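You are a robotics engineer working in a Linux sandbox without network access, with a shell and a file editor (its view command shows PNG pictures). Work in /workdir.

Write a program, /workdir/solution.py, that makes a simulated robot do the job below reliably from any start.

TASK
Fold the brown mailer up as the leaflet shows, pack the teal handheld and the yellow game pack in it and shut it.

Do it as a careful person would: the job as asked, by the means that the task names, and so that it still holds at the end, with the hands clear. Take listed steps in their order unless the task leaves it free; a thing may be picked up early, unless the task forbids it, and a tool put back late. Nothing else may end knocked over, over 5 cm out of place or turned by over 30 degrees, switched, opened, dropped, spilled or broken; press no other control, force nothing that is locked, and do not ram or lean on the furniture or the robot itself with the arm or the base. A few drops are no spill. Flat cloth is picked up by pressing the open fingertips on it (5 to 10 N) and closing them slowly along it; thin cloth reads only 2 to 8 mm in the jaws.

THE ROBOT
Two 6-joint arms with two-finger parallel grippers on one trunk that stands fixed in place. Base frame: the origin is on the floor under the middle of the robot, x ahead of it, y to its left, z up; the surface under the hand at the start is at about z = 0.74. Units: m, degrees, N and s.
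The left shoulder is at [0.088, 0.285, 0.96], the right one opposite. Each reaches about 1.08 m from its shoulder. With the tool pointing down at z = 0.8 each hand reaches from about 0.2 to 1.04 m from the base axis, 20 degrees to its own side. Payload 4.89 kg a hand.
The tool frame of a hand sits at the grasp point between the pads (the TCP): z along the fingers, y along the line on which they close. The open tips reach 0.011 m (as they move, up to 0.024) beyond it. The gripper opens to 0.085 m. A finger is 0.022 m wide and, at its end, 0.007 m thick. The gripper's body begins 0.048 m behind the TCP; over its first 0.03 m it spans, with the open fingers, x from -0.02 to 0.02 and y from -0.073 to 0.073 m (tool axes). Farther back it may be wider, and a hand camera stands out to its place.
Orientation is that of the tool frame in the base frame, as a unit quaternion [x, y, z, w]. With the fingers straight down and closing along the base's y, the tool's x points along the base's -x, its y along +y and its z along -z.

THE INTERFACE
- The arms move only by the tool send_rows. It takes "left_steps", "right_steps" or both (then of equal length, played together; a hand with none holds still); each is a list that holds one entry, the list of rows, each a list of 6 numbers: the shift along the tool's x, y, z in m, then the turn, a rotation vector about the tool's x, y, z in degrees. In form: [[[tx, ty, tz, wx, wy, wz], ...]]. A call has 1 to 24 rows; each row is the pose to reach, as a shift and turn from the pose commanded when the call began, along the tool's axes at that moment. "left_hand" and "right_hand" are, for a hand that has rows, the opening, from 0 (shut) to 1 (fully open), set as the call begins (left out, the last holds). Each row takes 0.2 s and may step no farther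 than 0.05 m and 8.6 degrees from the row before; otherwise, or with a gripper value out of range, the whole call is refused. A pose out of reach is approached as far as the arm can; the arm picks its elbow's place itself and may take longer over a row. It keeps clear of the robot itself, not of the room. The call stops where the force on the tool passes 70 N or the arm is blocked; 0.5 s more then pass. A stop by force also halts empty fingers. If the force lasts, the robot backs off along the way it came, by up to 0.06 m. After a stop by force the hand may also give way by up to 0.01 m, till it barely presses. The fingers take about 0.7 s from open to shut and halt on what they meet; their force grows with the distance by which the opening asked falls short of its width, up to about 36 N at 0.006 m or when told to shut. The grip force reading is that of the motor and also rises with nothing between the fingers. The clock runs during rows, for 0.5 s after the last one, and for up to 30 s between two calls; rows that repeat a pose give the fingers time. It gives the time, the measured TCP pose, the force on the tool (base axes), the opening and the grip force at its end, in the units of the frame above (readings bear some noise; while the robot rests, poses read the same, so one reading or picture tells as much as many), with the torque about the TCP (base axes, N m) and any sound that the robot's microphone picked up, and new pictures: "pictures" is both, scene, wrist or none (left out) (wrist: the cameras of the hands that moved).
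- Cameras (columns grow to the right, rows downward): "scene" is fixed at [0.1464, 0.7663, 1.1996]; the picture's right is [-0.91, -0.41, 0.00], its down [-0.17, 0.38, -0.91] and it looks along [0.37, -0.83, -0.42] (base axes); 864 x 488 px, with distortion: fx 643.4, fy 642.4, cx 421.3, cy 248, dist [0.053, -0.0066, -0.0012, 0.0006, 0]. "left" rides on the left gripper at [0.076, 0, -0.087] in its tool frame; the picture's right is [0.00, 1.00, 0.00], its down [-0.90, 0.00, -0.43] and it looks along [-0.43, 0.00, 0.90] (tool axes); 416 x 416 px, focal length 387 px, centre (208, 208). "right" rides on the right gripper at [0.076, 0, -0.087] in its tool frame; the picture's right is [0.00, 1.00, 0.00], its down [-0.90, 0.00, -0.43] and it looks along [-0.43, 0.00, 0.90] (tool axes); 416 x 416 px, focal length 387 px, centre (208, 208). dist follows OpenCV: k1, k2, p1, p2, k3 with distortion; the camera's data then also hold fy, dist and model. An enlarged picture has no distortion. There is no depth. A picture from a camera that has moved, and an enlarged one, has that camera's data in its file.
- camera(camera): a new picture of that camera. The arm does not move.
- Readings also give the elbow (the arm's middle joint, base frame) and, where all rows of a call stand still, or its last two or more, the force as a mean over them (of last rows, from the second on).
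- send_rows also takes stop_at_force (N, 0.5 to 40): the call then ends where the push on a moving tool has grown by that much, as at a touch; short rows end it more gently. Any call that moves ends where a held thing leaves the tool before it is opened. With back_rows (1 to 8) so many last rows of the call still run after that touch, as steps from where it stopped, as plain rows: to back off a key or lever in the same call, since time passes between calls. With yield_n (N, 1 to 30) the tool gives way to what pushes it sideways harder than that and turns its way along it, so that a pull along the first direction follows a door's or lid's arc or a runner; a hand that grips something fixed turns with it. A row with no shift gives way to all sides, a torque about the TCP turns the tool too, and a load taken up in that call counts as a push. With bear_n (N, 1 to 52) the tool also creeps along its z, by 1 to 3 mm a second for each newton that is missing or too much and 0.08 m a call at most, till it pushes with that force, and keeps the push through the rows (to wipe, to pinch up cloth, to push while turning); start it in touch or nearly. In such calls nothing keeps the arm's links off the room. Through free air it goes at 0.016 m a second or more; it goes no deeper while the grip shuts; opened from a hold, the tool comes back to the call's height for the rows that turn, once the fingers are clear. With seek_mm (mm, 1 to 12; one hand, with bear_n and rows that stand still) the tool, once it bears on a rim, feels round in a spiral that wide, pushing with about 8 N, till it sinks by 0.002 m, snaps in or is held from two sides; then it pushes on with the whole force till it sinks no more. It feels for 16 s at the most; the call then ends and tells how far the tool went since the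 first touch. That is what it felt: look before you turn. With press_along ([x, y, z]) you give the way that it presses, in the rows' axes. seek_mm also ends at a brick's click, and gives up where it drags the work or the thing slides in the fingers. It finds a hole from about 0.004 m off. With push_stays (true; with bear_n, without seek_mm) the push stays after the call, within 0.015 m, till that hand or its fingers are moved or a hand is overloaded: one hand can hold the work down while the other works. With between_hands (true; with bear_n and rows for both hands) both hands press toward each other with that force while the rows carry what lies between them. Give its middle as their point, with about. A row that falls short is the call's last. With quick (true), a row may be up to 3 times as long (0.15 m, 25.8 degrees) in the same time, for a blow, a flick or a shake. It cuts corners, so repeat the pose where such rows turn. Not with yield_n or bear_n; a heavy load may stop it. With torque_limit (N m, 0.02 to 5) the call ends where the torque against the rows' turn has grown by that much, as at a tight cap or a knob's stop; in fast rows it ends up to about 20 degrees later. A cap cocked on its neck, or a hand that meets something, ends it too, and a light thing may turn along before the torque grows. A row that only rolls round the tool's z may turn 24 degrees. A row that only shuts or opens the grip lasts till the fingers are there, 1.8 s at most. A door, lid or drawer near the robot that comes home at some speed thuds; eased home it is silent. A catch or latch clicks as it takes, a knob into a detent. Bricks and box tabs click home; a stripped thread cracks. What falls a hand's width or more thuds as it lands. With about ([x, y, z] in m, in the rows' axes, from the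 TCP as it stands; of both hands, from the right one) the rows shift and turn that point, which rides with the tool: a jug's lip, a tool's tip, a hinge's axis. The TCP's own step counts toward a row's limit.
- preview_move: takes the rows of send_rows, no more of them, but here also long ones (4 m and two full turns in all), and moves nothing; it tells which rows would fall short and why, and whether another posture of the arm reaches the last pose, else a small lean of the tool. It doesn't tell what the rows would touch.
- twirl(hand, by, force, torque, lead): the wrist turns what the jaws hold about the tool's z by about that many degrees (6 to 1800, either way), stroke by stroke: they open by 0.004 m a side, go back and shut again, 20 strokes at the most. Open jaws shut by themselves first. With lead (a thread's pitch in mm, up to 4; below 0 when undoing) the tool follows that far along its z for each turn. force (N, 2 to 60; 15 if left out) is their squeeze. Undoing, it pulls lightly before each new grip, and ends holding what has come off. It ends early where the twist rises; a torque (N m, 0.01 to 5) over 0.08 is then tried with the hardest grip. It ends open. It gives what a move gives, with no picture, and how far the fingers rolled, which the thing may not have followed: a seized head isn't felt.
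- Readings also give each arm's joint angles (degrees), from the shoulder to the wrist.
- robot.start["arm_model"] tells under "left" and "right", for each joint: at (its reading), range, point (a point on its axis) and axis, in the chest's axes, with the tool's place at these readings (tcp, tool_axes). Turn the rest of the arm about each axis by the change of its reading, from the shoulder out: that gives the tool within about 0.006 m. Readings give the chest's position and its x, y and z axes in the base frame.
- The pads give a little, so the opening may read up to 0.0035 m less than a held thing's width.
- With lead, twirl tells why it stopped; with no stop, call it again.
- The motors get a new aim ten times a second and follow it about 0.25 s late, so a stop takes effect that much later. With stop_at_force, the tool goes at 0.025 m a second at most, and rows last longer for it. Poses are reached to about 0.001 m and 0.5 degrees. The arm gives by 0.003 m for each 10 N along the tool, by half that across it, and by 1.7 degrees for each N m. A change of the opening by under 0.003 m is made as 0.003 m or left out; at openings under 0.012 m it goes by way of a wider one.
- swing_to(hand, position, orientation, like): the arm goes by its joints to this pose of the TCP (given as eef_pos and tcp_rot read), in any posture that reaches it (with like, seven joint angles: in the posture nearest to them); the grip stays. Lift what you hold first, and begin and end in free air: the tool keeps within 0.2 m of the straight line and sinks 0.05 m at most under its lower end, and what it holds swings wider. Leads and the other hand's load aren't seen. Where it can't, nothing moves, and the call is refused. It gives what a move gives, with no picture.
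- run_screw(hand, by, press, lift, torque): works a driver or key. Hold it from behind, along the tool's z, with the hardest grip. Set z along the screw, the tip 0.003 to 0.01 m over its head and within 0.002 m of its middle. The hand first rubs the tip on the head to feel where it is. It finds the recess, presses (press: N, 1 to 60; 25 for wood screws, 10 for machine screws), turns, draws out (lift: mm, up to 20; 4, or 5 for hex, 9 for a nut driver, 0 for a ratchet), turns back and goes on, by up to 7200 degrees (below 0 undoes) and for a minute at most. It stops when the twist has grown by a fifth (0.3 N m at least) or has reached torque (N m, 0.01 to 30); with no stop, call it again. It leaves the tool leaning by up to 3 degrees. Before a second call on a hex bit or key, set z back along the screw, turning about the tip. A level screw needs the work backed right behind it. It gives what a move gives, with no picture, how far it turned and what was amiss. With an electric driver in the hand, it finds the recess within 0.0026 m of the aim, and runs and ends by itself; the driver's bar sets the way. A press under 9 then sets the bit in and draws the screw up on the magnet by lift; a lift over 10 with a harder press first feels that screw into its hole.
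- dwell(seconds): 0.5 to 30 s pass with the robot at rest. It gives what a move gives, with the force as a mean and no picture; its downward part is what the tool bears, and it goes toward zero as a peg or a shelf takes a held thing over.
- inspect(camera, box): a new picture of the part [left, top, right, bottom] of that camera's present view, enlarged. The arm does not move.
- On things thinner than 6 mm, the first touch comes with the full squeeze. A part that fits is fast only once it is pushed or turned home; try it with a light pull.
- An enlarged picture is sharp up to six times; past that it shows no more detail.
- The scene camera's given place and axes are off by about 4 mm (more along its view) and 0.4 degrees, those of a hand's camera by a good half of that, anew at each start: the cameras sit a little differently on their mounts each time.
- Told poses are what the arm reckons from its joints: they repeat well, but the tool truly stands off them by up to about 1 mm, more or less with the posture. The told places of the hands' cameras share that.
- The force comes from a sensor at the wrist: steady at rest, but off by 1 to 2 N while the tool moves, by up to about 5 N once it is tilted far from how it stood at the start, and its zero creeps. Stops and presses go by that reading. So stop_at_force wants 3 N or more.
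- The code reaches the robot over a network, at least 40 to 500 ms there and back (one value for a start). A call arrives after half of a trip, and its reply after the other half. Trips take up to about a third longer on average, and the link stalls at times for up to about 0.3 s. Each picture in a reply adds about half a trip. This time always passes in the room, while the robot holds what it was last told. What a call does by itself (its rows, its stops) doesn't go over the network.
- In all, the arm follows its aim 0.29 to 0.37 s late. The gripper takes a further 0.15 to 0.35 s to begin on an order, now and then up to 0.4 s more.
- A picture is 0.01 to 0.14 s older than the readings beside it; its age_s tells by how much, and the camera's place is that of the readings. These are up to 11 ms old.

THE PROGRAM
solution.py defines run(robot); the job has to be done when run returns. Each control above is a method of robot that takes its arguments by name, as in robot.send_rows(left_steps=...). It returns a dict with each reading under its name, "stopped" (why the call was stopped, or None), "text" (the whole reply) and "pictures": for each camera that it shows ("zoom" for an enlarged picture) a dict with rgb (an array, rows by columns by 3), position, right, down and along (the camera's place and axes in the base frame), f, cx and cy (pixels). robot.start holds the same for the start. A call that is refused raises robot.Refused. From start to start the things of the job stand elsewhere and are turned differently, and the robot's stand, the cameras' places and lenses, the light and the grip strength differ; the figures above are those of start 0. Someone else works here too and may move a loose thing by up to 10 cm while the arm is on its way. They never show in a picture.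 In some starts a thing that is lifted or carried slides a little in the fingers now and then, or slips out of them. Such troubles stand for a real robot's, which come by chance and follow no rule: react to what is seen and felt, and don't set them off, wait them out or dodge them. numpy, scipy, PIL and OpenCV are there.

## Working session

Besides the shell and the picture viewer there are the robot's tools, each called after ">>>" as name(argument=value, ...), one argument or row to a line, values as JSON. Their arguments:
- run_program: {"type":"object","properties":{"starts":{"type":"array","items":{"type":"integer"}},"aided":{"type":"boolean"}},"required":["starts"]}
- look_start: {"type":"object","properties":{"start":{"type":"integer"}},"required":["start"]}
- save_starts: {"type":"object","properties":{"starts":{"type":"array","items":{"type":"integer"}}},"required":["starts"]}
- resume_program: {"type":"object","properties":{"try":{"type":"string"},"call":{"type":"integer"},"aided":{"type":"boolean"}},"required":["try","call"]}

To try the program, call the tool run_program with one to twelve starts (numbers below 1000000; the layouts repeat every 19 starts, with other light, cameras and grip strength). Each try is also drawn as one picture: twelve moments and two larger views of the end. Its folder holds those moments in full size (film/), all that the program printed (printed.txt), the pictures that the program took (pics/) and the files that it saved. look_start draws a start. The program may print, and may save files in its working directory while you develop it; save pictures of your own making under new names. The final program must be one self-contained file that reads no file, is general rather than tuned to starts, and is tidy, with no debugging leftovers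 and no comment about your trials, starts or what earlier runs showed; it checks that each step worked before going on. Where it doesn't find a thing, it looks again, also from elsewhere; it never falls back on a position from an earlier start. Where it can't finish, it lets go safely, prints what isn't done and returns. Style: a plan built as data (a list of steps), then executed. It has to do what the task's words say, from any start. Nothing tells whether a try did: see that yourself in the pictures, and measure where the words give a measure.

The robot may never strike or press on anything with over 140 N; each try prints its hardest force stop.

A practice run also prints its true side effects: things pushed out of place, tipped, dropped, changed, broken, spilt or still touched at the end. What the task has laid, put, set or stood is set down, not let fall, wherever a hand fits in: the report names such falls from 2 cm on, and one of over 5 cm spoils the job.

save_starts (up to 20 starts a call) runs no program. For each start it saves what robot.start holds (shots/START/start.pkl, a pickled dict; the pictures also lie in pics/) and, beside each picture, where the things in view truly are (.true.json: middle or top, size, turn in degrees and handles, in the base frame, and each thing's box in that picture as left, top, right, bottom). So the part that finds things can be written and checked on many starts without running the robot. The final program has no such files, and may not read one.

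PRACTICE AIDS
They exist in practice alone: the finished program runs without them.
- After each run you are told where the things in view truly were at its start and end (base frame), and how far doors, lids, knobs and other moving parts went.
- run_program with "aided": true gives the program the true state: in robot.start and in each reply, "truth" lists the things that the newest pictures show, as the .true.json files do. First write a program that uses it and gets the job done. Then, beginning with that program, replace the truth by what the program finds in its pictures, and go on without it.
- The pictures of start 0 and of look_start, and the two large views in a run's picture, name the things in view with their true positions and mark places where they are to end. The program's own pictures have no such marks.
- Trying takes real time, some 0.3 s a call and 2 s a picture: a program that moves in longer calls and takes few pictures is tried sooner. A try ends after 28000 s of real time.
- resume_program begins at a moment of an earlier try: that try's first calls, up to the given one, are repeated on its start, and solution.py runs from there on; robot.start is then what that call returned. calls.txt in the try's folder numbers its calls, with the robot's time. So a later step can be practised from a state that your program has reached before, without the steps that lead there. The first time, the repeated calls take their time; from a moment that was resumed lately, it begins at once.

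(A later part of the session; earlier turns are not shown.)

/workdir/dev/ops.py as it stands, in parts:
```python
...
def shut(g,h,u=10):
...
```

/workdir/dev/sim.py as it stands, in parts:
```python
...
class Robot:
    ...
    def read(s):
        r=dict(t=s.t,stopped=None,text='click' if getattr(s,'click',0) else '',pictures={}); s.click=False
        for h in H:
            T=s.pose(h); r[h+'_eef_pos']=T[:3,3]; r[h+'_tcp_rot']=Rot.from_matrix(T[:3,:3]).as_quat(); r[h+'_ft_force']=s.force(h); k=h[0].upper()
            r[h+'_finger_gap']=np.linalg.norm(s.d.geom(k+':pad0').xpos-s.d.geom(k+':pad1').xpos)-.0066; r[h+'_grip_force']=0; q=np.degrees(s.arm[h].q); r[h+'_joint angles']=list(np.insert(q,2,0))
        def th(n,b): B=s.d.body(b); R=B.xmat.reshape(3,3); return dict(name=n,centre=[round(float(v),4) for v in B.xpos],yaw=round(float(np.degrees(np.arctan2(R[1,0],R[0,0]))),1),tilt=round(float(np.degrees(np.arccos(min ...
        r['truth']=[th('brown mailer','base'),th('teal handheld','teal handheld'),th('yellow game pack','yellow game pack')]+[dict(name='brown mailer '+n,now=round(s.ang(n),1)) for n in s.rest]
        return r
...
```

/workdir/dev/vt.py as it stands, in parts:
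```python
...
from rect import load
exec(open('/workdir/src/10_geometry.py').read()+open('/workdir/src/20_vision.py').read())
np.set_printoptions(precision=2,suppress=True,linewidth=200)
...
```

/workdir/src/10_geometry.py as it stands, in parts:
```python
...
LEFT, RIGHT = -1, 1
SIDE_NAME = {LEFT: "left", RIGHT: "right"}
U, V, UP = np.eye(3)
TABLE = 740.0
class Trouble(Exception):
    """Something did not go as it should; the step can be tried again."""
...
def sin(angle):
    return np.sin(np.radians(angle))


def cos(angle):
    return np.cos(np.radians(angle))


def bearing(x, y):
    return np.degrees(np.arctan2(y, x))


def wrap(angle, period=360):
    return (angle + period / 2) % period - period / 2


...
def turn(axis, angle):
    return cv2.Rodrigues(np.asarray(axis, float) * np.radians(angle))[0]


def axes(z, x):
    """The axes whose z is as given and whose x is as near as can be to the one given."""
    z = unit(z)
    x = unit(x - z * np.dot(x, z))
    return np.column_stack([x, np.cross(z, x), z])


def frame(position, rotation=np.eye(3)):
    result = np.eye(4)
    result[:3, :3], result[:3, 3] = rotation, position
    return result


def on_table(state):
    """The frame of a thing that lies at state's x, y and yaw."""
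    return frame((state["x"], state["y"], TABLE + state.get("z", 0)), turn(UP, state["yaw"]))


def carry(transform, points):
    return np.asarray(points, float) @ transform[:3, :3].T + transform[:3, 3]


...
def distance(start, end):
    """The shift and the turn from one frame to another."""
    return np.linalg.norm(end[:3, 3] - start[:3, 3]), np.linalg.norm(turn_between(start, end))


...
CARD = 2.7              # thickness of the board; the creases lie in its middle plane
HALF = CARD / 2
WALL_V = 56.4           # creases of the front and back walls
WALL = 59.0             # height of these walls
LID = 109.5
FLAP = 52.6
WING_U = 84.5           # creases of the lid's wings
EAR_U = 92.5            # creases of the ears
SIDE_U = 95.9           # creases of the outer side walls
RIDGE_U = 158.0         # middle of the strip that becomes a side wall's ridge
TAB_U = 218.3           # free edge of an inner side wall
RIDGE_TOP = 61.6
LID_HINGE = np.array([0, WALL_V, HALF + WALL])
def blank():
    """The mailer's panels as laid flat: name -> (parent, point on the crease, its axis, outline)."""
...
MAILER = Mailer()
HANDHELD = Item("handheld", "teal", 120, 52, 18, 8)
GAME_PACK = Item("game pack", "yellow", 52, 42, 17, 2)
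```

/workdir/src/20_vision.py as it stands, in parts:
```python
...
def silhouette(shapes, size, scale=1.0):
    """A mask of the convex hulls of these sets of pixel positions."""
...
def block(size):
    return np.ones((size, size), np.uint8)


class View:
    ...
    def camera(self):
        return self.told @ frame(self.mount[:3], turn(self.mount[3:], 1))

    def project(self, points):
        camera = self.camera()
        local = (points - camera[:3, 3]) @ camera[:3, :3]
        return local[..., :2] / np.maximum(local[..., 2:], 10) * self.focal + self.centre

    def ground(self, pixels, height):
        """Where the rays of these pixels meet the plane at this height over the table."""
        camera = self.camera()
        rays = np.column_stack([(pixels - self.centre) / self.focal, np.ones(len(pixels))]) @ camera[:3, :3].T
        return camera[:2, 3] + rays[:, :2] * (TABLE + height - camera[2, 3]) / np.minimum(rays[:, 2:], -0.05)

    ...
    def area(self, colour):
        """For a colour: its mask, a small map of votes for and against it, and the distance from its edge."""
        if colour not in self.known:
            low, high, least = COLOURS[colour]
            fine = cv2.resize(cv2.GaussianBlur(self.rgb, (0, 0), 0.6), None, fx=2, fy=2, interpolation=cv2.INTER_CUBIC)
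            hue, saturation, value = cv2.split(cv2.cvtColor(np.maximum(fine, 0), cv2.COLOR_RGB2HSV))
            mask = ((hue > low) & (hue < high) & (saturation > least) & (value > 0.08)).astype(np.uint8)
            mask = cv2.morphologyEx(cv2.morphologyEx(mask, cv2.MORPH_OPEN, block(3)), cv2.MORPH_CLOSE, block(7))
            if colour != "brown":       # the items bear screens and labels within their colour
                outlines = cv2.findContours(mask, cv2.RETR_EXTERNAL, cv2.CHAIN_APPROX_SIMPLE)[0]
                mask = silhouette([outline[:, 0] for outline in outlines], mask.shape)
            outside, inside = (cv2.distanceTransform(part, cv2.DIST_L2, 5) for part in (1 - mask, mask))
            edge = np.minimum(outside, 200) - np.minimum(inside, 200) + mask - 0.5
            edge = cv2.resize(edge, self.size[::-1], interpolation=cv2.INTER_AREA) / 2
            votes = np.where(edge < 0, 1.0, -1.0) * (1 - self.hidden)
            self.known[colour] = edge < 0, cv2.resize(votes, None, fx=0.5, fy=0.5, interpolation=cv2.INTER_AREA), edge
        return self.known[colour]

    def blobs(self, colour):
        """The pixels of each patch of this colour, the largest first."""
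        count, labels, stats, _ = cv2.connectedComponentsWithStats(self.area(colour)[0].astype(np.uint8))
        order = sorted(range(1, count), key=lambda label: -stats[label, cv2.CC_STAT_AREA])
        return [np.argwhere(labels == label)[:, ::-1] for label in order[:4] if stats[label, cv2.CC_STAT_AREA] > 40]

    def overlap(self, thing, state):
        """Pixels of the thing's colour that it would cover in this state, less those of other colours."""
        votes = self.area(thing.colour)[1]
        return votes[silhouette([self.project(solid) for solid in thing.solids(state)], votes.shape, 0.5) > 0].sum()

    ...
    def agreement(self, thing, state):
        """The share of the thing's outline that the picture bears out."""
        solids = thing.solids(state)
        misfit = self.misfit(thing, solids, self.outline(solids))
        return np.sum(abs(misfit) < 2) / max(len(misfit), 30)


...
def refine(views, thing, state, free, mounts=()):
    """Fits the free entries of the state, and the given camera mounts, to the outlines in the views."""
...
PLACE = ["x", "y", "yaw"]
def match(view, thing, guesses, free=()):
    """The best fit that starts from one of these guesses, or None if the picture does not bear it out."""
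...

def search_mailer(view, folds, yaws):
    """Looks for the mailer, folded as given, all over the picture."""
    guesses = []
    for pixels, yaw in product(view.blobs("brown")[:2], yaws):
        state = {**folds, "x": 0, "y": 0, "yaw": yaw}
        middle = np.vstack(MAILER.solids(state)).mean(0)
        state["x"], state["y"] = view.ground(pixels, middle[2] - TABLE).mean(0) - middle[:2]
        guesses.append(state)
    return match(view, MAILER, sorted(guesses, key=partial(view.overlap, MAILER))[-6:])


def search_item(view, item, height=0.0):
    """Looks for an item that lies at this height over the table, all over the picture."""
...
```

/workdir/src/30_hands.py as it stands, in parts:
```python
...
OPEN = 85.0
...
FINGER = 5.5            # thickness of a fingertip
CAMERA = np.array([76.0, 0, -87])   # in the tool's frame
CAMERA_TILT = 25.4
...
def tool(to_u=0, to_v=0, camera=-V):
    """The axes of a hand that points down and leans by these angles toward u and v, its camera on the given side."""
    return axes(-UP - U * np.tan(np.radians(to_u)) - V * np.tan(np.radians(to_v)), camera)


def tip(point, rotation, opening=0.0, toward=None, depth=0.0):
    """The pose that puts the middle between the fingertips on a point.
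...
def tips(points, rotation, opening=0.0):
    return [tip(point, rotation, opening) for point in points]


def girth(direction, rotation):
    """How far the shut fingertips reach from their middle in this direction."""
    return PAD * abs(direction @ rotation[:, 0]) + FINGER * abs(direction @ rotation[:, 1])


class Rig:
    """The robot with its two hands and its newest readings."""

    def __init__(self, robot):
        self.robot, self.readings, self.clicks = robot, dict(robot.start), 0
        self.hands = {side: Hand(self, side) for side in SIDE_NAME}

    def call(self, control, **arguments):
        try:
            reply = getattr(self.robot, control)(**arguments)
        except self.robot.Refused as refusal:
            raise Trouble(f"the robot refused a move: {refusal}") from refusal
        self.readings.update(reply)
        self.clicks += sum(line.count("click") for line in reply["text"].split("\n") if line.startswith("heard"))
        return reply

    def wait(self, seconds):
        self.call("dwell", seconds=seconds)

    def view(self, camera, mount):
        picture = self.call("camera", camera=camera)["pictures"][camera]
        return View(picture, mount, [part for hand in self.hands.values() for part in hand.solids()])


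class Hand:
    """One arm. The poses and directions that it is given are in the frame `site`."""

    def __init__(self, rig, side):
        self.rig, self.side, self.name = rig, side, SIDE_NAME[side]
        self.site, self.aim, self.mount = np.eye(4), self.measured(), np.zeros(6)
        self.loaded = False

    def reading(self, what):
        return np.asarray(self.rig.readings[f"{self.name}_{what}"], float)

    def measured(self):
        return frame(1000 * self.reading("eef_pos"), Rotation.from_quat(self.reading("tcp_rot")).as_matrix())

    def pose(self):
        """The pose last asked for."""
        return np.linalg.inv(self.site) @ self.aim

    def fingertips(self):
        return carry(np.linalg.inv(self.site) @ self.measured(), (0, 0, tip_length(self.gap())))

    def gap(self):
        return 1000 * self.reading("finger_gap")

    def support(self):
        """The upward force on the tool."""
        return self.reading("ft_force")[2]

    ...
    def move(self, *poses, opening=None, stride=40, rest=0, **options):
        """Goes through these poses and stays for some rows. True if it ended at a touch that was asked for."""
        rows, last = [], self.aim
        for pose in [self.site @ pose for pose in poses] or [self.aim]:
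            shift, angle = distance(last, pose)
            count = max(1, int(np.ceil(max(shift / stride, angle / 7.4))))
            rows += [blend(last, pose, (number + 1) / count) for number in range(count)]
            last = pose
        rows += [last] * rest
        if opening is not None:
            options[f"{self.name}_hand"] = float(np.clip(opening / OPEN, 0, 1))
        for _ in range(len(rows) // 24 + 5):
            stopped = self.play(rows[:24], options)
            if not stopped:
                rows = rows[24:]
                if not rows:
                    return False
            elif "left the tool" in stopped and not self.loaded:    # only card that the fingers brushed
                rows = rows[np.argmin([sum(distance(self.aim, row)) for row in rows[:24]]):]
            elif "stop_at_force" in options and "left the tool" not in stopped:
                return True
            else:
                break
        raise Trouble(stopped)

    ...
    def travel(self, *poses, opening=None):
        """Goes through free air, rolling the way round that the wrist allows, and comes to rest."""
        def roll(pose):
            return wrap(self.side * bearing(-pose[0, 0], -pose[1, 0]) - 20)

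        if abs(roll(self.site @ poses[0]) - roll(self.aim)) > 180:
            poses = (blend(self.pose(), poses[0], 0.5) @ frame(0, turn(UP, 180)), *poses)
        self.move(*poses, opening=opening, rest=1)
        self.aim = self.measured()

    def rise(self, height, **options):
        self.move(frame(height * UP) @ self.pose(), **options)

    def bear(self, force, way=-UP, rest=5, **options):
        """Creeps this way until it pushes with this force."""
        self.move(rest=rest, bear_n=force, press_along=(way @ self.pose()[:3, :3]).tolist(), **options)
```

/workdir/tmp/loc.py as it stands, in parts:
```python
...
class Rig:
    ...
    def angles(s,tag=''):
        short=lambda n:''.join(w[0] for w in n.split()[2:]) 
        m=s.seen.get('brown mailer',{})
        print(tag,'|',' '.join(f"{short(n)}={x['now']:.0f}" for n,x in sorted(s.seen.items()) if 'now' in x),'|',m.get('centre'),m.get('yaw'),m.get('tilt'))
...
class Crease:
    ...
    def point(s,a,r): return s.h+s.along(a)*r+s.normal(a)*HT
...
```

View /workdir/tmp/v.png

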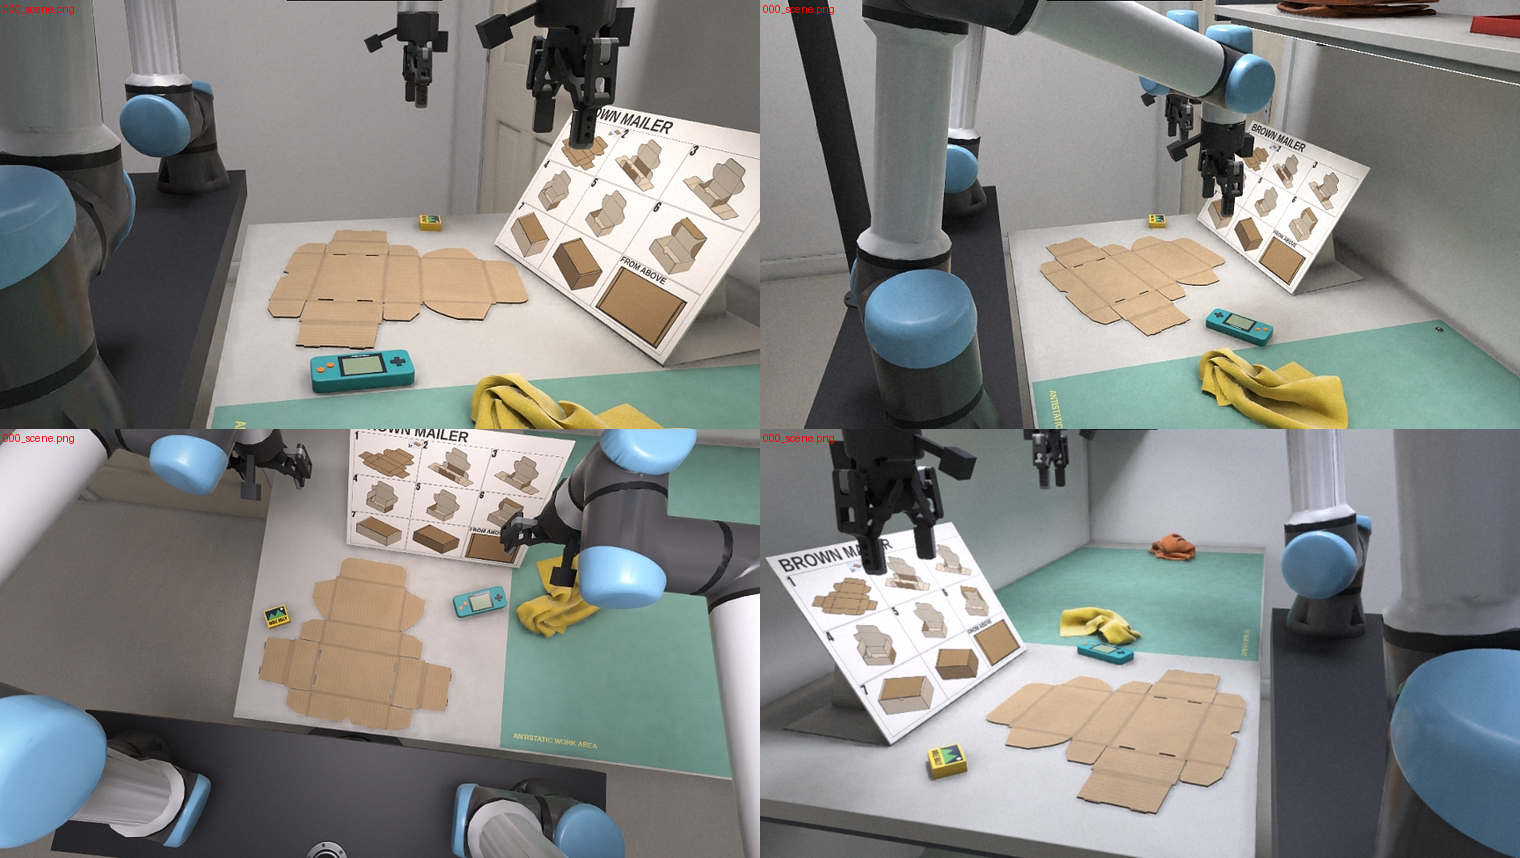

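```bash
cd /workdir && python3 - <<'E'
import re
s=open('src/30_hands.py').read()
s=s.replace('''    """One arm. The poses and directions that it is given are in the frame `site`."""
''','''    """One arm. The poses and directions that it is given are in the frame `site`.

    That frame may be a mirror image, so that a move written for the right side serves the left side too.
    """
''')
s=s.replace('''    def pose(self):
        """The pose last asked for."""
        return np.linalg.inv(self.site) @ self.aim
''','''    def in_base(self, pose):
        return proper(self.site @ pose)

    def pose(self):
        """The pose last asked for."""
        return proper(np.linalg.inv(self.site) @ self.aim)
''')
s=s.replace('for pose in [self.site @ pose for pose in poses] or [self.aim]:','for pose in [self.in_base(pose) for pose in poses] or [self.aim]:')
s=s.replace('roll(self.site @ poses[0])','roll(self.in_base(poses[0]))')
s=s.replace('''        self.move(rest=rest, bear_n=force, press_along=(way @ self.pose()[:3, :3]).tolist(), **options)
''','''        along = self.aim[:3, :3].T @ self.site[:3, :3] @ way
        self.move(rest=rest, bear_n=force, press_along=along.tolist(), **options)
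''')
s=s.replace('''    def bear(self''','''    def withdraw(self, length, **options):
        self.move(self.pose() @ frame(-length * UP), **options)

    def bear(self''')
s=s.replace('''class Rig:''','''def proper(pose):
    """A mirrored pose made right-handed again; the gripper is its own mirror image."""
    return pose @ np.diag([1, np.sign(np.linalg.det(pose)), 1, 1])


class Rig:''')
open('src/30_hands.py','w').write(s)
s=open('src/20_vision.py').read()
s=s.replace('''            votes = np.where(edge < 0, 1.0, -1.0) * (1 - self.hidden)
''','''            votes = np.where(edge < 0, 1.0, -1.0) * (1 - self.hidden)
            if colour == "brown":       # an item may lie in or before the mailer
                votes[self.area("teal")[0] | self.area("yellow")[0]] = 0
''')
s=s.replace('''    def overlap(self, thing, state):''','''    def marks(self, solids):
        """Where thin dark lines lie on the table, apart from these solids: the leaflet's foot, a cloth's folds."""
        grey = cv2.GaussianBlur(self.rgb.min(2), (0, 0), 0.7)
        known = cv2.dilate(silhouette([self.project(solid) for solid in solids], self.size), block(17)) | self.hidden
        dark = (grey < 0.8 * cv2.morphologyEx(grey, cv2.MORPH_CLOSE, block(7))) & (known == 0)
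        _, labels, stats, _ = cv2.connectedComponentsWithStats(dark.astype(np.uint8))
        return self.ground(np.argwhere(dark & (stats[labels, cv2.CC_STAT_AREA] > 15))[:, ::-1], 0)

    def overlap(self, thing, state):''')
s=s.replace('''def search_mailer(view, folds, yaws):''','''def search_mailer(view, folds):''').replace('product(view.blobs("brown")[:2], yaws)','product(view.blobs("brown")[:2], range(0, 360, 15))')
open('src/20_vision.py','w').write(s)
E
cat > src/40_job.py <<'E'
# ---------------------------------------------------------------------------------------------- keeping track

# Places of a hand's camera: ahead of, beside and over what it looks at, then the hand's roll and the camera's tilt.
OVERVIEWS = [(-20, 160, 470, 0, 14), (60, 230, 400, 100, 32), (-170, 190, 370, 48, 40)]
MAILER_VIEWS = [(-170, 190, 370, 48, 41), (-40, 250, 380, 85, 38), (-120, 150, 470, 30, 26)]
INTO_MAILER = (-25, 20, 370, 45, 8)
ITEMS = (HANDHELD, GAME_PACK)


def shift(state, other):
    return np.hypot(state["x"] - other["x"], state["y"] - other["y"])


class Job:
    """Where the things are, as last seen, and which hand holds the mailer how."""

    def __init__(self, robot):
        self.rig = Rig(robot)
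        self.hands = self.rig.hands
        self.mailer = {**MAILER.flat, "x": 420, "y": 0, "yaw": -90}     # where to look first: before the robot
        self.items, self.obstacles, self.held = {}, np.zeros((0, 2)), None

    def other(self, hand):
        return self.hands[-hand.side]

    def attend(self, hand):
        """Gives a hand the mailer's frame, mirrored if need be so that u points to the hand's own side."""
        hand.site = on_table(self.mailer) @ np.diag([-hand.side * np.sign(sin(self.mailer["yaw"]) or 1), 1, 1, 1])

    def stand(self, hand, station, thing=None):
        """Brings a hand's camera to a place from which it sees a thing, the wrist staying clear of the shelf."""
        ahead, beside, over, roll, tilt = station
        thing = thing or self.mailer
        rotation = turn(UP, hand.side * roll) @ tool(CAMERA_TILT - tilt, 0, -U)
        eye = (np.clip(thing["x"] + ahead, 200, 540 - max(over - 400, 0)),
               np.clip(thing["y"] - hand.side * beside, -330, 330), TABLE + over)
        hand.site = np.eye(4)
        goal = frame(eye - rotation @ CAMERA, rotation)
        if max(distance(hand.aim, goal)) > 12:
            hand.travel(goal, opening=OPEN)
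        self.attend(hand)

    def loose_creases(self):
        locked = all(self.mailer[f"{name} outer"] == 90 for name in SIDE_NAME.values())
        return ["lid", "flap"] + ([] if locked else ["front", "back"])

    def look(self, hand, outcome=None):
        """Finds the mailer anew and tells how far it has moved. Its creases may have come to outcome's angles."""
        expected = {**self.mailer, **(outcome or {})}
        free = list(dict.fromkeys(self.loose_creases() + list(outcome or {})))
        for station in MAILER_VIEWS:
            self.stand(hand, station)
            view = hand.view()
            seen = (match(view, MAILER, [expected] + [self.mailer] * bool(outcome), free)
                    or search_mailer(view, expected))
            if seen:
                moved = shift(seen, self.mailer) + 2 * abs(wrap(seen["yaw"] - self.mailer["yaw"]))
                self.mailer = seen
                self.attend(hand)
                return moved
        raise Trouble("the mailer can't be made out")

    def note_items(self, views):
        """Takes each item's place from the nearest of the views that shows it."""
        for item in ITEMS:
            sightings = [(np.linalg.norm(view.camera()[:3, 3] - on_table(state)[:3, 3]), state)
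                         for view in views for state in [search_item(view, item)] if state]
            if sightings:
                self.items[item] = min(sightings, key=lambda sighting: sighting[0])[1]

    def scan(self, item):
        """Looks all over the table for an item."""
        self.items.pop(item, None)
        for ahead, station, hand in product((0, 150), OVERVIEWS, self.hands.values()):
            if item not in self.items and not (self.held and self.held[0] is hand):
                self.stand(hand, station, {**self.mailer, "x": self.mailer["x"] + ahead})
                self.note_items([hand.view()])
                self.stand(hand, MAILER_VIEWS[0])
        if item not in self.items:
            raise Trouble(f"the {item.name} is nowhere to be seen")


def survey(job, _):
    """Finds the blank, the items and what else stands about, and corrects the hand cameras' places by the blank."""
    job.mailer = search_mailer(job.rig.view("scene", np.zeros(6)), MAILER.flat) or job.mailer
    views = []
    for hand in job.hands.values():
        hand.mount[:] = 0
        for station in OVERVIEWS:
            job.stand(hand, station)
            views.append(hand.view())
    seen = match(views[-1], MAILER, [job.mailer]) or search_mailer(views[-1], MAILER.flat)
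    if not seen:
        raise Trouble("the blank can't be made out")
    job.mailer = refine(views, MAILER, seen, PLACE, [hand.mount for hand in job.hands.values()])
    if min(view.agreement(MAILER, job.mailer) for view in views) < 0.6:
        raise Trouble("the pictures disagree on where the blank lies")
    job.note_items(views)
    for item in ITEMS:
        if item not in job.items:
            job.scan(item)
    solids = MAILER.solids(job.mailer) + [item.solids(state)[0] for item, state in job.items.items()]
    marks = np.vstack([view.marks(solids) for view in views])
    marks = marks[(marks[:, 0] > job.mailer["x"] - WALL_V) & (abs(marks - (500, 0)).max(1) < 450)]
    job.obstacles = np.unique(np.round(marks / 8), axis=0) * 8


# Strips of table about the mailer, each as its half width and its two ends along v.
FOOTPRINT = [(221, -58, 58), (144, -115, 115)]
ROOM_FOR_FINGERS = [(250, -20, 20), (221, -58, 58), (170, -145, 125), (125, 0, 210)]
ROOM_BEHIND = [(180, 0, 245)]


def clearance(state, points, strips):
    """How far the nearest of these points lies from the strips about a mailer in this state."""
    u, v = ((points - (state["x"], state["y"])) @ turn(UP, state["yaw"])[:2, :2]).T
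    return min(np.max([abs(u) - half, near - v, v - far], 0).min(initial=1000) for half, near, far in strips)


def haul_path(start, goal, count):
    twist = wrap(goal["yaw"] - start["yaw"])
    return [{**start, "x": start["x"] + (goal["x"] - start["x"]) * share, "yaw": start["yaw"] + twist * share,
             "y": start["y"] + (goal["y"] - start["y"]) * share} for share in np.linspace(0, 1, count)]


def choose_place(job):
    """Where to fold: square before the robot, within easy reach, on the table and with room for the hands."""
    start = job.mailer
    corners = [item.solids(state)[0][:, :2] for item, state in job.items.items()]
    edges = np.vstack([part + share * (np.roll(part, 1, 0) - part) for part in corners for share in (0, 0.33, 0.67)])
    everything = np.vstack([edges, job.obstacles])
    nearest = np.vstack(MAILER.solids({**start, **MAILER.flat}))[:, 0].min() + 120     # the floor stays on the table

    def cost(goal):
        room = min(clearance(goal, everything, ROOM_FOR_FINGERS), clearance(goal, job.obstacles, ROOM_BEHIND))
        sweep = [clearance(state, everything, FOOTPRINT) for state in haul_path(start, goal, 9)]
        awkward = max(400 - goal["x"], goal["x"] - 470, 0) + max(abs(goal["y"]) - 40, 0) / 2
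        return (10 * max(12 - room, 0) + 10 * max(min(sweep[0], 12) - min(sweep), 0)
                + 5 * max(nearest - goal["x"], 0) + awkward + shift(goal, start) / 10)

    places = product(range(350, 510, 10), range(-120, 121, 10))
    return min(({**start, "x": x, "y": y, "yaw": -90} for x, y in places), key=cost)


E
cat > src/50_folding.py <<'E'
# ---------------------------------------------------------------------------------------------- holding

@dataclass(frozen=True)
class Hold:
    """A way to hold the mailer down, with the fingertips on a point. Given an opening, they clamp a wall."""
    point: tuple
    lean: tuple
    camera: tuple = (0, -1, 0)
    force: float = 40
    way: tuple = (0, 0, -1)
    opening: float = 0

    def poses(self):
        """Well above the mailer, on the line of approach, and about to touch."""
        near = tip(self.point, tool(*self.lean, self.camera))
        hover = near @ frame(-62 * UP)
        return frame((40, -15, 75)) @ hover, hover, near


def take_hold(job, holder, hold):
    """Puts one hand on the mailer while the other watches, and ends with a look at where it now lies."""
    watcher = job.other(holder)
    if job.held == (holder, hold):
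        return
    release(job, stay=job.held is not None and job.held[0] is holder)
    above, hover, near = hold.poses()
    job.stand(watcher, MAILER_VIEWS[0])
    for _ in range(4):
        job.attend(holder)
        holder.travel(above, opening=hold.opening)
        if job.look(watcher) < 15:
            break
    job.attend(holder)
    free = holder.support()
    holder.move(hover, near, stride=25, rest=1)
    if holder.support() - free > 15:
        raise Trouble("the holding hand met something on its way down")
    if hold.opening:
        holder.move(opening=0, rest=3)
    holder.bear(hold.force, hold.way, push_stays=True)
    if holder.support() - free < hold.force / 2 or np.linalg.norm(holder.fingertips() - hold.point) > 14:
        raise Trouble("the holding hand did not come to bear on the mailer")
    job.held = holder, hold
    job.look(watcher)


def release(job, stay=False):
    """Takes the holding hand off the mailer and, unless it is to stay, out of the way."""
    if job.held:
        (holder, hold), job.held = job.held, None
        above, hover, _ = hold.poses()
        holder.rise(12, opening=hold.opening, rest=2 if hold.opening else 0)
        holder.move(hover, above)
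        if not stay:
            job.stand(holder, MAILER_VIEWS[0])


# ---------------------------------------------------------------------------------------------- folding

class Crease:
    """A crease through a point. Its panel points out while it lies flat, and up when it is folded by 90 degrees."""

    def __init__(self, point, out, up=UP):
        self.point, self.out, self.up = np.asarray(point, float), out, up

    def along(self, angle):
        return self.out * cos(angle) + self.up * sin(angle)

    def at(self, angle, radius):
        return self.point + radius * self.along(angle)

    def push(self, angle, radius, rotation):
        """The pose in which the shut fingertips touch the panel from behind, at this angle."""
        behind = self.along(angle - 90)
        return tip(self.at(angle, radius) + behind * (HALF + girth(behind, rotation)), rotation)


def lift_edge(hand, crease, length, bite, top, rotation):
    """Lifts a flat panel by its edge: a finger beside it on the table bites in and rises along the edge's arc."""
    def at(out, height):
        return tip(crease.point + crease.out * (out + girth(crease.out, rotation)) + height * UP, rotation)

    hand.travel(at(length + 6, 90), opening=0)
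    free = hand.support()
    hand.move(at(length + 6, 10), rest=1)
    if hand.support() - free > 8:
        raise Trouble("something lies where the finger has to go")
    depth = 2.5
    for _ in range(3):
        hand.move(at(length + 4, -depth), stride=3, rest=2)
        missing = 6 - (hand.support() - free)
        if abs(missing) < 2.5:
            break
        depth += missing / 3.3
    depth = min(depth, 6)
    hand.move(*[at(length - bite * share, -depth) for share in np.linspace(0, 1, 5)],
              *[at(length * cos(angle) - bite * (1 - angle / 95), length * sin(angle) + 0.5 - depth)
                for angle in (1.5, 3, 6, 10, *range(15, top + 1, 5))], rest=6)
    hand.move(at(length + 5, length * sin(top) + 5), at(length, 130))


def lift_lid(job, hand):
    lift_edge(hand, Crease((0, WALL_V + WALL, 0), V), LID + FLAP, 5, 40, tool(camera=-U))


def raise_back(job, hand):
    """A finger slides under the lifted flap and swings lid and back wall up together."""
    rotation, crease = tool(45, 0, -U), Crease((73, WALL_V, -20), V)
    hand.travel(tip((120, 245, 100), rotation), opening=0)
    hand.move(tip((105, 245, 12), rotation))
    hand.move(tip((73, 245, 11), rotation), stride=10)
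    hand.move(*tips([crease.at(angle, 190) for angle in range(12, 91, 6)], rotation))
    job.rig.wait(3)
    hand.move(*tips([crease.at(angle, 190) for angle in range(80, 49, -10)] + [(150, 190, 120), (200, 130, 170)],
                    rotation))


def haul(job, hand):
    """Pinches the flap, bends the back wall further up by it and drags the mailer to where it is to be folded."""
    back, lid, flap = np.cumsum([job.mailer[name] for name in ("back", "lid", "flap")])
    crease = Crease((0, WALL_V, HALF), V)
    edge = crease.at(back, WALL) + LID * crease.along(lid) + FLAP * crease.along(flap)
    rotation = tool(camera=U * hand.side * np.sign(np.linalg.det(hand.site)))
    goal = choose_place(job)
    hand.travel(*tips([edge + (170, -3, 0), edge + (0, -3, 0)], rotation), opening=OPEN)
    hand.move(*tips([edge + (0, -3, -37), crease.at(63, 172.5)], rotation), stride=20)
    hand.move(opening=0, rest=4)
    if not 0.5 < hand.gap() < 12:
        raise Trouble("the fingers missed the flap")
    hand.move(*tips([crease.at(angle, min(166 + angle / 10, 174.5)) for angle in range(65, 101, 5)], rotation))
    job.rig.wait(3)
    hand.move(*tips([crease.at(angle, 172.5) for angle in range(95, 59, -5)], rotation))
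    release(job)
    hand.site, grip = np.eye(4), np.linalg.inv(on_table(job.mailer)) @ hand.aim
    count = 2 + int(max(shift(goal, job.mailer) / 12, abs(wrap(goal["yaw"] - job.mailer["yaw"])) / 4))
    hand.move(*[on_table(state) @ grip for state in haul_path(job.mailer, goal, count)])
    job.mailer = goal
    job.attend(hand)
    hand.move(opening=70, rest=3)
    hand.move(frame(55 * UP) @ hand.pose(), frame((150, 0, 55)) @ hand.pose())


def lift_front(job, hand):
    lift_edge(hand, Crease((22, -WALL_V, 0), -V), WALL, 8, 50, tool())


def fold_back(job, hand):
    """Pushes the back wall far past upright, so that it springs back to stand."""
    rotation, crease = tool(15, 36, U), Crease((0, WALL_V, HALF), V)
    hand.travel(tip((230, 60, 150), tool(camera=U)), tip((200, 165, 70), rotation), opening=0)
    hand.move(*tips([(150, 180, 48), (0, 175, 40), (0, 115, 44)], rotation), stride=30)
    hand.move(*[crease.push(angle, 46, rotation) for angle in range(70, 155, 7)])
    job.rig.wait(6)
    hand.move(*[crease.push(angle, 46, rotation) for angle in range(130, 60, -15)],
              *tips([(0, 150, 45), (200, 160, 60)], rotation), tip((230, 60, 150), tool(camera=U)))


def fold_front(job, hand):
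    """Likewise the front wall. The hand starts steep, to keep its camera above the robot's stand."""
    crease = Crease((22, -WALL_V, HALF), -V)

    def push(angle):
        return crease.push(angle, 46, tool(20, np.interp(angle, (40, 95), (-14, -25))))

    steep = tool(20, -14)
    hand.travel(tip((22, -138, 80), steep), opening=0)
    hand.move(*tips([(22, -135, 8), (22, -105, 9), (22, -93, 16)], steep), *map(push, range(63, 155, 7)))
    job.rig.wait(6)
    hand.move(*map(push, range(130, 60, -15)), *tips([(22, -110, 80), (120, -120, 160)], steep))


def fold_ear(job, hand, end):
    """Swings in the ear of the back wall (end 1) or of the front wall (end -1)."""
    rotation = tool(45, -14) if end > 0 else tool(40)
    crease = Crease((EAR_U, end * 57.5, 24), U, -end * V)
    hand.travel(tip((190, end * 40, 110), rotation), opening=0)
    hand.move(*tips([(190, end * 90, 45), (130, end * 90, 24)], rotation),
              *[crease.push(angle, 34, rotation) for angle in range(0, 157, 12)])
    job.rig.wait(4)
    hand.move(*[crease.push(angle, 34, rotation) for angle in range(144, 70, -18)],
              *tips([(150, end * 25, 60), (170, end * 10, 110)], rotation))


def lift_side(job, hand):
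    lift_edge(hand, Crease((RIDGE_U, 0, 0), U), TAB_U - RIDGE_U, 6, 60, tool())


def roll_side(job, hand):
    """Raises a side wall, rolls its inner wall over the ears between the jaws and presses its tabs home."""
    crease = Crease((SIDE_U, 0, 0), U)

    def inner_finger(point, opening, lean=0):
        return tip(point, tool(lean), opening, toward=-U, depth=FINGER)

    def astride(v, z, lean, opening):
        return tip((97.25 - opening / 2, v, z), tool(0, lean))

    hand.travel(tip((238, 0, 90), tool(35)), opening=0)
    hand.move(*tips([(238, 0, 40), (223.5, 0, 6), (205.5, 0, 6)], tool(35)))
    hand.move(*tips([crease.at(angle, np.interp(angle, (5, 40), (108, 96))) for angle in range(8, 49, 5)], tool(35)))
    hand.move(*[inner_finger(crease.at(angle, radius), 36, lean) for angle, radius, lean in
                ((56, 92, 33), (64, 88, 30), (72, 84, 26), (80, 80, 22), (88, 77, 18), (95, 75.5, 14))], opening=36)
    hand.move(*[inner_finger((u, 0, z), 36, lean) for u, z, lean in
                ((81, 71, 9), (74, 65, 4), (68, 55, 0), (65, 43, 0))], stride=5)
    for u, z, opening in ((70, 30, 28), (77, 21, 20), (80, 18, 14)):
        hand.move(inner_finger((u, 0, z), opening), opening=opening, stride=5, rest=1)
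    hand.move(astride(5, 24, -10, 14), astride(30, 28, -46, 14), stride=10)     # now the palm lies over the ridge
    hand.move(astride(30, 17, -46, 10), opening=0, stride=3, rest=3)
    clicks = job.rig.clicks
    for opening in (0, 12.5) * 3:
        hand.bear(52, rest=12, opening=opening)
        if opening and job.rig.clicks >= clicks + 2:
            break
    hand.rise(25)
    hand.rise(70, opening=30)


def lid_angle(job):
    """The lid's angle from upright; it is shut at 90."""
    return job.mailer["lid"] + job.mailer["back"] - 90


def fold_wing(job, hand):
    lid = Crease(LID_HINGE, UP, -V)
    crease = Crease(lid.at(lid_angle(job), 36) + WING_U * U, U, lid.along(lid_angle(job) + 90))

    def push(angle):
        return crease.push(angle, 33, tool(45, np.interp(angle, (0, 150), (8, -10))))

    hand.travel(tip((200, 40, 130), push(0)[:3, :3]), opening=0)
    hand.move(frame((70, 32, 15)) @ push(0), frame((0, 28, 0)) @ push(0))
    hand.move(*map(push, [*np.linspace(0, 90, 9), *np.linspace(100, 172, 8)]))
    job.rig.wait(4)
    hand.move(*map(push, np.linspace(157, 75, 6)), tip((170, 20, 130), push(90)[:3, :3]))


def fold_flap(job, hand):
    """Pinches the flap and bends it forward while the lid gives way backward."""
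    lid, start = Crease(LID_HINGE + 30 * U, UP, -V), lid_angle(job)

    def grip(lid_at, flap_at, aside=0, beyond=17):
        along = lid.along(flap_at)
        return tip(lid.at(lid_at, LID) + beyond * along + aside * U, axes(-along - 0.3 * U, U))

    hand.travel(tip((200, 30, 190), tool(camera=U)), grip(start, 0, 150), opening=70)
    hand.move(grip(start, 0))
    hand.move(opening=0, rest=4)
    if not 0.5 < hand.gap() < 12:
        raise Trouble("the fingers missed the flap")
    hand.move(*[grip(*angles) for angles in np.linspace((start, 0), (-60, 58), 9)[1:]])
    job.rig.wait(4)
    hand.move(*[grip(*angles) for angles in np.linspace((-60, 58), (-34, 34), 5)[1:]])
    hand.move(opening=40, rest=3)
    hand.move(grip(-34, 34, 20, 80), grip(-34, 34, 120, 80))


def shut_lid(job, hand):
    """Swings the lid forward with one finger while the other curls the flap in behind the front wall."""
    lid = Crease(LID_HINGE + 10 * U, UP, -V)

    def outside(angle, radius):
        return lid.at(angle, radius) + HALF * lid.along(angle - 90)

    def rear_finger(point, lean, opening):
        return tip(point, tool(0, -lean, U), opening, toward=V)

    def behind(angle):
        short = np.interp(angle, (-30, 0), (15, 36))
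        return rear_finger(outside(angle, LID - short) + lid.along(-105) * max(0, -short * sin(15 + angle)), -15, OPEN)

    def curl(angle, flap, short, along_flap):
        """The pose and opening with one fingertip on the lid and one on the flap."""
        rear = outside(angle, LID - short)
        front = lid.at(angle, LID) + along_flap * lid.along(angle + flap) + HALF * lid.along(angle + flap - 90)
        span = rear - front
        return rear_finger(rear, bearing(span[1], span[2]), np.linalg.norm(span)), np.linalg.norm(span)

    start = min(lid_angle(job), 45)
    ready = frame(18 * lid.along(-105)) @ behind(start)
    above = ready @ frame(-75 * UP)
    hand.travel(frame(130 * U) @ above, above, opening=OPEN)
    hand.move(ready)
    hand.move(*map(behind, np.linspace(start, 47, 13)), stride=20)
    for stage in ((47, 60, 36, 47), (48, 65, 36, 44), (49, 72, 36, 42), (50, 82, 35, 41),
                  (51, 92, 35, 40), (52, 102, 34, 39), (53, 111, 33, 38), (54, 119, 32, 38)):
        pose, opening = curl(*stage)
        hand.move(pose, opening=opening)
    hand.move(curl(61, 119, 32, 38)[0], curl(67, 114, 32, 36)[0], stride=4)
    hand.move(*[rear_finger(outside(angle, 78), lean, opening) for angle, lean in
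                ((68, 26), (69, 20), (70.5, 14), (72, 8), (73.5, 2), (75, -4))], stride=6)
    release(job)
    hand.move(*[rear_finger(outside(angle, 78), -7, opening) for angle in (80, 85, 89, 92.5)], stride=5)
    job.rig.wait(4)
    hand.rise(60, stride=10)


E
cat > src/60_packing.py <<'E'
# ---------------------------------------------------------------------------------------------- packing

GRIP_HEIGHT = 8.0       # of the fingertips over an item's underside
CARRY_HEIGHT = RIDGE_TOP + 12 + GRIP_HEIGHT
GRIP_WIDTH = 52.0       # the handheld is taken across its width, the game pack along its length


def seen_from(hand, state):
    """Where a thing lies in a hand's present frame."""
    return carry(np.linalg.inv(hand.site), on_table(state)[:3, 3])


def lies_inside(job, item):
    """Whether the item was last seen lying within the mailer's walls."""
    corners = carry(np.linalg.inv(on_table(job.mailer)), item.solids(job.items[item])[0])
    return (abs(corners[:, :2]) < (86, 58)).all()


def look_inside(job, hand, item):
    """Finds an item in the mailer, on its floor or on the handheld; False if it is not there."""
    job.stand(hand, INTO_MAILER)
    view = hand.view()
    heights = [CARD] + [CARD + HANDHELD.height] * (item is not HANDHELD)
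    sightings = [state for height in heights for state in [search_item(view, item, height)] if state]
    if sightings:
        job.items[item] = max(sightings, key=partial(view.agreement, item))
    return bool(sightings) and lies_inside(job, item)


def hover_over(job, hand, item):
    """Brings the open hand over an item, following it until a last look finds it at rest. Gives the hand its frame."""
    for _ in range(5):
        state = job.items[item]
        roll = wrap(hand.side * (state["yaw"] + 90 * (item is GAME_PACK)) - 30, 180) + 30
        hand.site = on_table({**state, "yaw": hand.side * roll})
        hand.travel(tip((0, 0, 125), tool(camera=-U)), opening=OPEN)
        seen = search_item(hand.view(), item, state["z"])
        if not seen:
            job.stand(hand, MAILER_VIEWS[0])
            job.scan(item)
            continue
        job.items[item] = seen
        twist = wrap(seen["yaw"] - state["yaw"], 180)
        if shift(seen, state) < 12 and abs(twist) < 12:
            hand.site = on_table({**seen, "yaw": hand.side * roll + twist})
            return
    raise Trouble(f"the {item.name} can't be made out from above")


def pick_up(job, hand, item):
    hover_over(job, hand, item)
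    rotation = tool(camera=-U)
    hand.move(tip((0, 0, item.height + 8), rotation, GRIP_WIDTH), opening=GRIP_WIDTH + 14)
    if hand.move(tip((0, 0, GRIP_HEIGHT), rotation, GRIP_WIDTH), stop_at_force=6):
        raise Trouble(f"a finger came down on something beside the {item.name}")
    hand.move(opening=0, rest=4)
    if abs(hand.gap() - GRIP_WIDTH) > 6:
        raise Trouble(f"the fingers missed the {item.name}")
    hand.loaded = True
    hand.rise(CARRY_HEIGHT - GRIP_HEIGHT, stride=20)


def set_down(hand, height):
    """Lowers what the hand holds until it touches, the fingertips to this height at the least, and lets go."""
    hand.rise(height - hand.fingertips()[2], stop_at_force=5)
    hand.loaded = False
    hand.move(opening=hand.gap() + 7, rest=3)
    hand.rise(CARRY_HEIGHT - hand.fingertips()[2], stride=20)


def pack(job, hand, item):
    """Lays the handheld in the middle of the floor, and the game pack before it or, failing room, on it."""
    job.attend(hand)
    if item is HANDHELD:
        spot, rotation, lowest = (0, 1), tool(camera=U), CARD + GRIP_HEIGHT - 2
    else:
        handheld = seen_from(hand, job.items[HANDHELD])
        spot, rotation, lowest = (15, -24) if handheld[1] > 24 else handheld[:2], tool(), CARD + GRIP_HEIGHT - 2
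    pick_up(job, hand, item)
    job.attend(hand)
    u, v, _ = hand.fingertips()
    way = [(max(u, 200), v), (200, -65)] if v > -65 and abs(u) > 90 else []
    hand.travel(*[tip((*point, CARRY_HEIGHT), rotation, GRIP_WIDTH) for point in way + [(spot[0], -65), spot]])
    if abs(hand.gap() - GRIP_WIDTH) > 6:
        raise Trouble(f"the {item.name} slipped out of the fingers")
    set_down(hand, lowest)
    hand.move(tip((spot[0], -65, 150), rotation))
    if not look_inside(job, hand, item):
        raise Trouble(f"the {item.name} does not lie in the mailer")


def push_back(job, hand):
    """Slides the handheld to the back wall, which makes room for the game pack and for the flap."""
    job.attend(hand)
    u, v, _ = seen_from(hand, job.items[HANDHELD])
    rotation = tool(0, 8)
    hand.travel(tip((u, -42.5, 90), rotation), opening=0)
    hand.move(tip((u, -42.5, 32), rotation))
    if not hand.move(tip((u, -42.5, 11), rotation), stop_at_force=6):
        hand.move(tip((u, -6, 11), rotation), stop_at_force=6)
    hand.move(*tips([(u, -30, 30), (u, -50, 150)], rotation))
    if not look_inside(job, hand, HANDHELD):
        raise Trouble("the handheld does not lie in the mailer")


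E
cat > src/70_plan.py <<'E'
# ---------------------------------------------------------------------------------------------- the plan

TRIES = 4


@dataclass(frozen=True)
class Step:
    """side picks the hand that works, hold tells what the other does meanwhile.

    outcome has the angles at which the creases should come to rest, least those that show that the step worked.
    """
    what: str
    action: Callable
    side: Callable
    hold: Optional[Hold] = None
    outcome: dict = field(default_factory=dict)
    least: dict = field(default_factory=dict)


def fixed(side):
    return lambda job: side


def by_lid(job):
    """The hand on the side to which the flat lid points."""
    return LEFT if wrap(job.mailer["yaw"] + 90) > 45 else RIGHT


def by_item(item):
    return lambda job: LEFT if job.items[item]["y"] > job.mailer["y"] else RIGHT


def make_plan():
    on_floor = Hold((0, -28, 9), (35, 0))
    askew = {"lean": (18, -3), "camera": (1, -0.47, 0)}
    clamp = Hold((92.45, -15, 10), (0, -15), force=45, opening=34)
    on_ridge = Hold((91.4, 5, RIDGE_TOP + 8), (45, 0), force=32, way=(-sin(10), 0, -cos(10)))
    right = fixed(RIGHT)
    plan = [
        Step("find the blank and the things to pack", survey, right),
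        Step("lift the lid's edge", lift_lid, by_lid, on_floor, {"lid": 14}, {"lid": 7}),
        Step("raise the back wall", raise_back, by_lid, on_floor, {"back": 36, "lid": 14}, {"back": 25}),
        Step("bring the mailer square before the robot", haul, by_lid, on_floor, {"back": 46}, {"back": 35}),
        Step("lift the front wall", lift_front, right, Hold((-22, 42, 9), (40, 0)), {"front": 21}, {"front": 14}),
        Step("fold the back wall up", fold_back, right, Hold((0, -42, 9), (35, -15)),
             {"back": 80, "lid": -17, "left back ear": -8, "right back ear": -8}, {"back": 70}),
        Step("fold the front wall up", fold_front, right, Hold((-15, 18, 9), (32, -8)),
             {"front": 85, "left front ear": -14, "right front ear": -14}, {"front": 72}),
    ]
    for side in (RIGHT, LEFT):
        name, hand = SIDE_NAME[side], fixed(side)
        wall = {f"{name} {part}": 90 for part in ("outer", "ridge", "inner")}
        plan += [Step(f"fold the {name} {end} ear in", partial(fold_ear, end=sign), hand, Hold((5, 0, 9), **askew),
                      {f"{name} {end} ear": 87}, {f"{name} {end} ear": 60}) for end, sign in (("back", 1), ("front", -1))]
        plan += [Step(f"lift the {name} side's edge", lift_side, hand, Hold((28, 0, 9), **askew),
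                      {f"{name} inner": 25}, {f"{name} inner": 14}),
                 Step(f"roll the {name} side wall in and lock it", roll_side, hand, Hold((28, 0, 9), **askew),
                      {**wall, "front": 89, "back": 89}, {f"{name} outer": 78})]
    plan += [Step(f"fold the lid's {SIDE_NAME[side]} wing in", fold_wing, fixed(side), clamp,
                  {f"{SIDE_NAME[side]} wing": 95}, {f"{SIDE_NAME[side]} wing": 80}) for side in (LEFT, RIGHT)]
    return plan + [
        Step("fold the lid's flap", fold_flap, right, clamp, {"flap": 67, "lid": -31}, {"flap": 50}),
        Step("pack the handheld", partial(pack, item=HANDHELD), by_item(HANDHELD), on_ridge),
        Step("slide the handheld to the back wall", push_back, right, on_ridge),
        Step("pack the game pack", partial(pack, item=GAME_PACK), by_item(GAME_PACK), on_ridge),
        Step("shut the lid", shut_lid, right, on_ridge, {"lid": 90, "flap": 90}, {"lid": 83}),
    ]


def attempt(job, step):
    hand = job.hands[step.side(job)]
    if step.hold:
        take_hold(job, job.other(hand), step.hold)
    job.attend(hand)
    step.action(job, hand)
    if step.outcome:
        job.look(hand, step.outcome)
    for crease, least in step.least.items():
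        if job.mailer[crease] < least:
            raise Trouble(f"the crease '{crease}' rests at only {job.mailer[crease]:.0f} degrees")
    job.mailer.update({crease: angle for crease, angle in step.outcome.items() if angle == 90})     # these are locked


def back_off(job):
    """Sets down what is carried, lets go of the mailer and takes both hands clear."""
    holder = job.held and job.held[0]
    for hand in sorted(job.hands.values(), key=lambda hand: hand is holder):
        try:
            if hand is holder:
                release(job)
                continue
            job.attend(hand)
            if hand.loaded and hand.gap() > 10:
                set_down(hand, GRIP_HEIGHT - 2)
            hand.loaded = False
            if hand.fingertips()[2] < 200:
                hand.move(opening=min(hand.gap() + 20, OPEN), rest=2)
                hand.withdraw(70, stride=20)
            job.stand(hand, MAILER_VIEWS[0])
        except Trouble as trouble:
            print(f"The {hand.name} hand could not get clear: {trouble}")


def run(robot):
    job, plan = Job(robot), make_plan()
    for number, step in enumerate(plan):
        for _ in range(TRIES):
            try:
                attempt(job, step)
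                break
            except Trouble as trouble:
                print(f"Trying to {step.what}: {trouble}")
                back_off(job)
        else:
            print("Not done:", "; ".join(step.what for step in plan[number:]))
            return
    back_off(job)
    print("The mailer is folded, packed and shut.")
E
cat src/*.py > tmp/all.py && python3 -m py_compile tmp/all.py && wc tmp/all.py; python3 -m pyflakes tmp/all.py 2>&1 | head
```

```text
 1219  6790 55780 tmp/all.py
python3.13: No module named pyflakes
```

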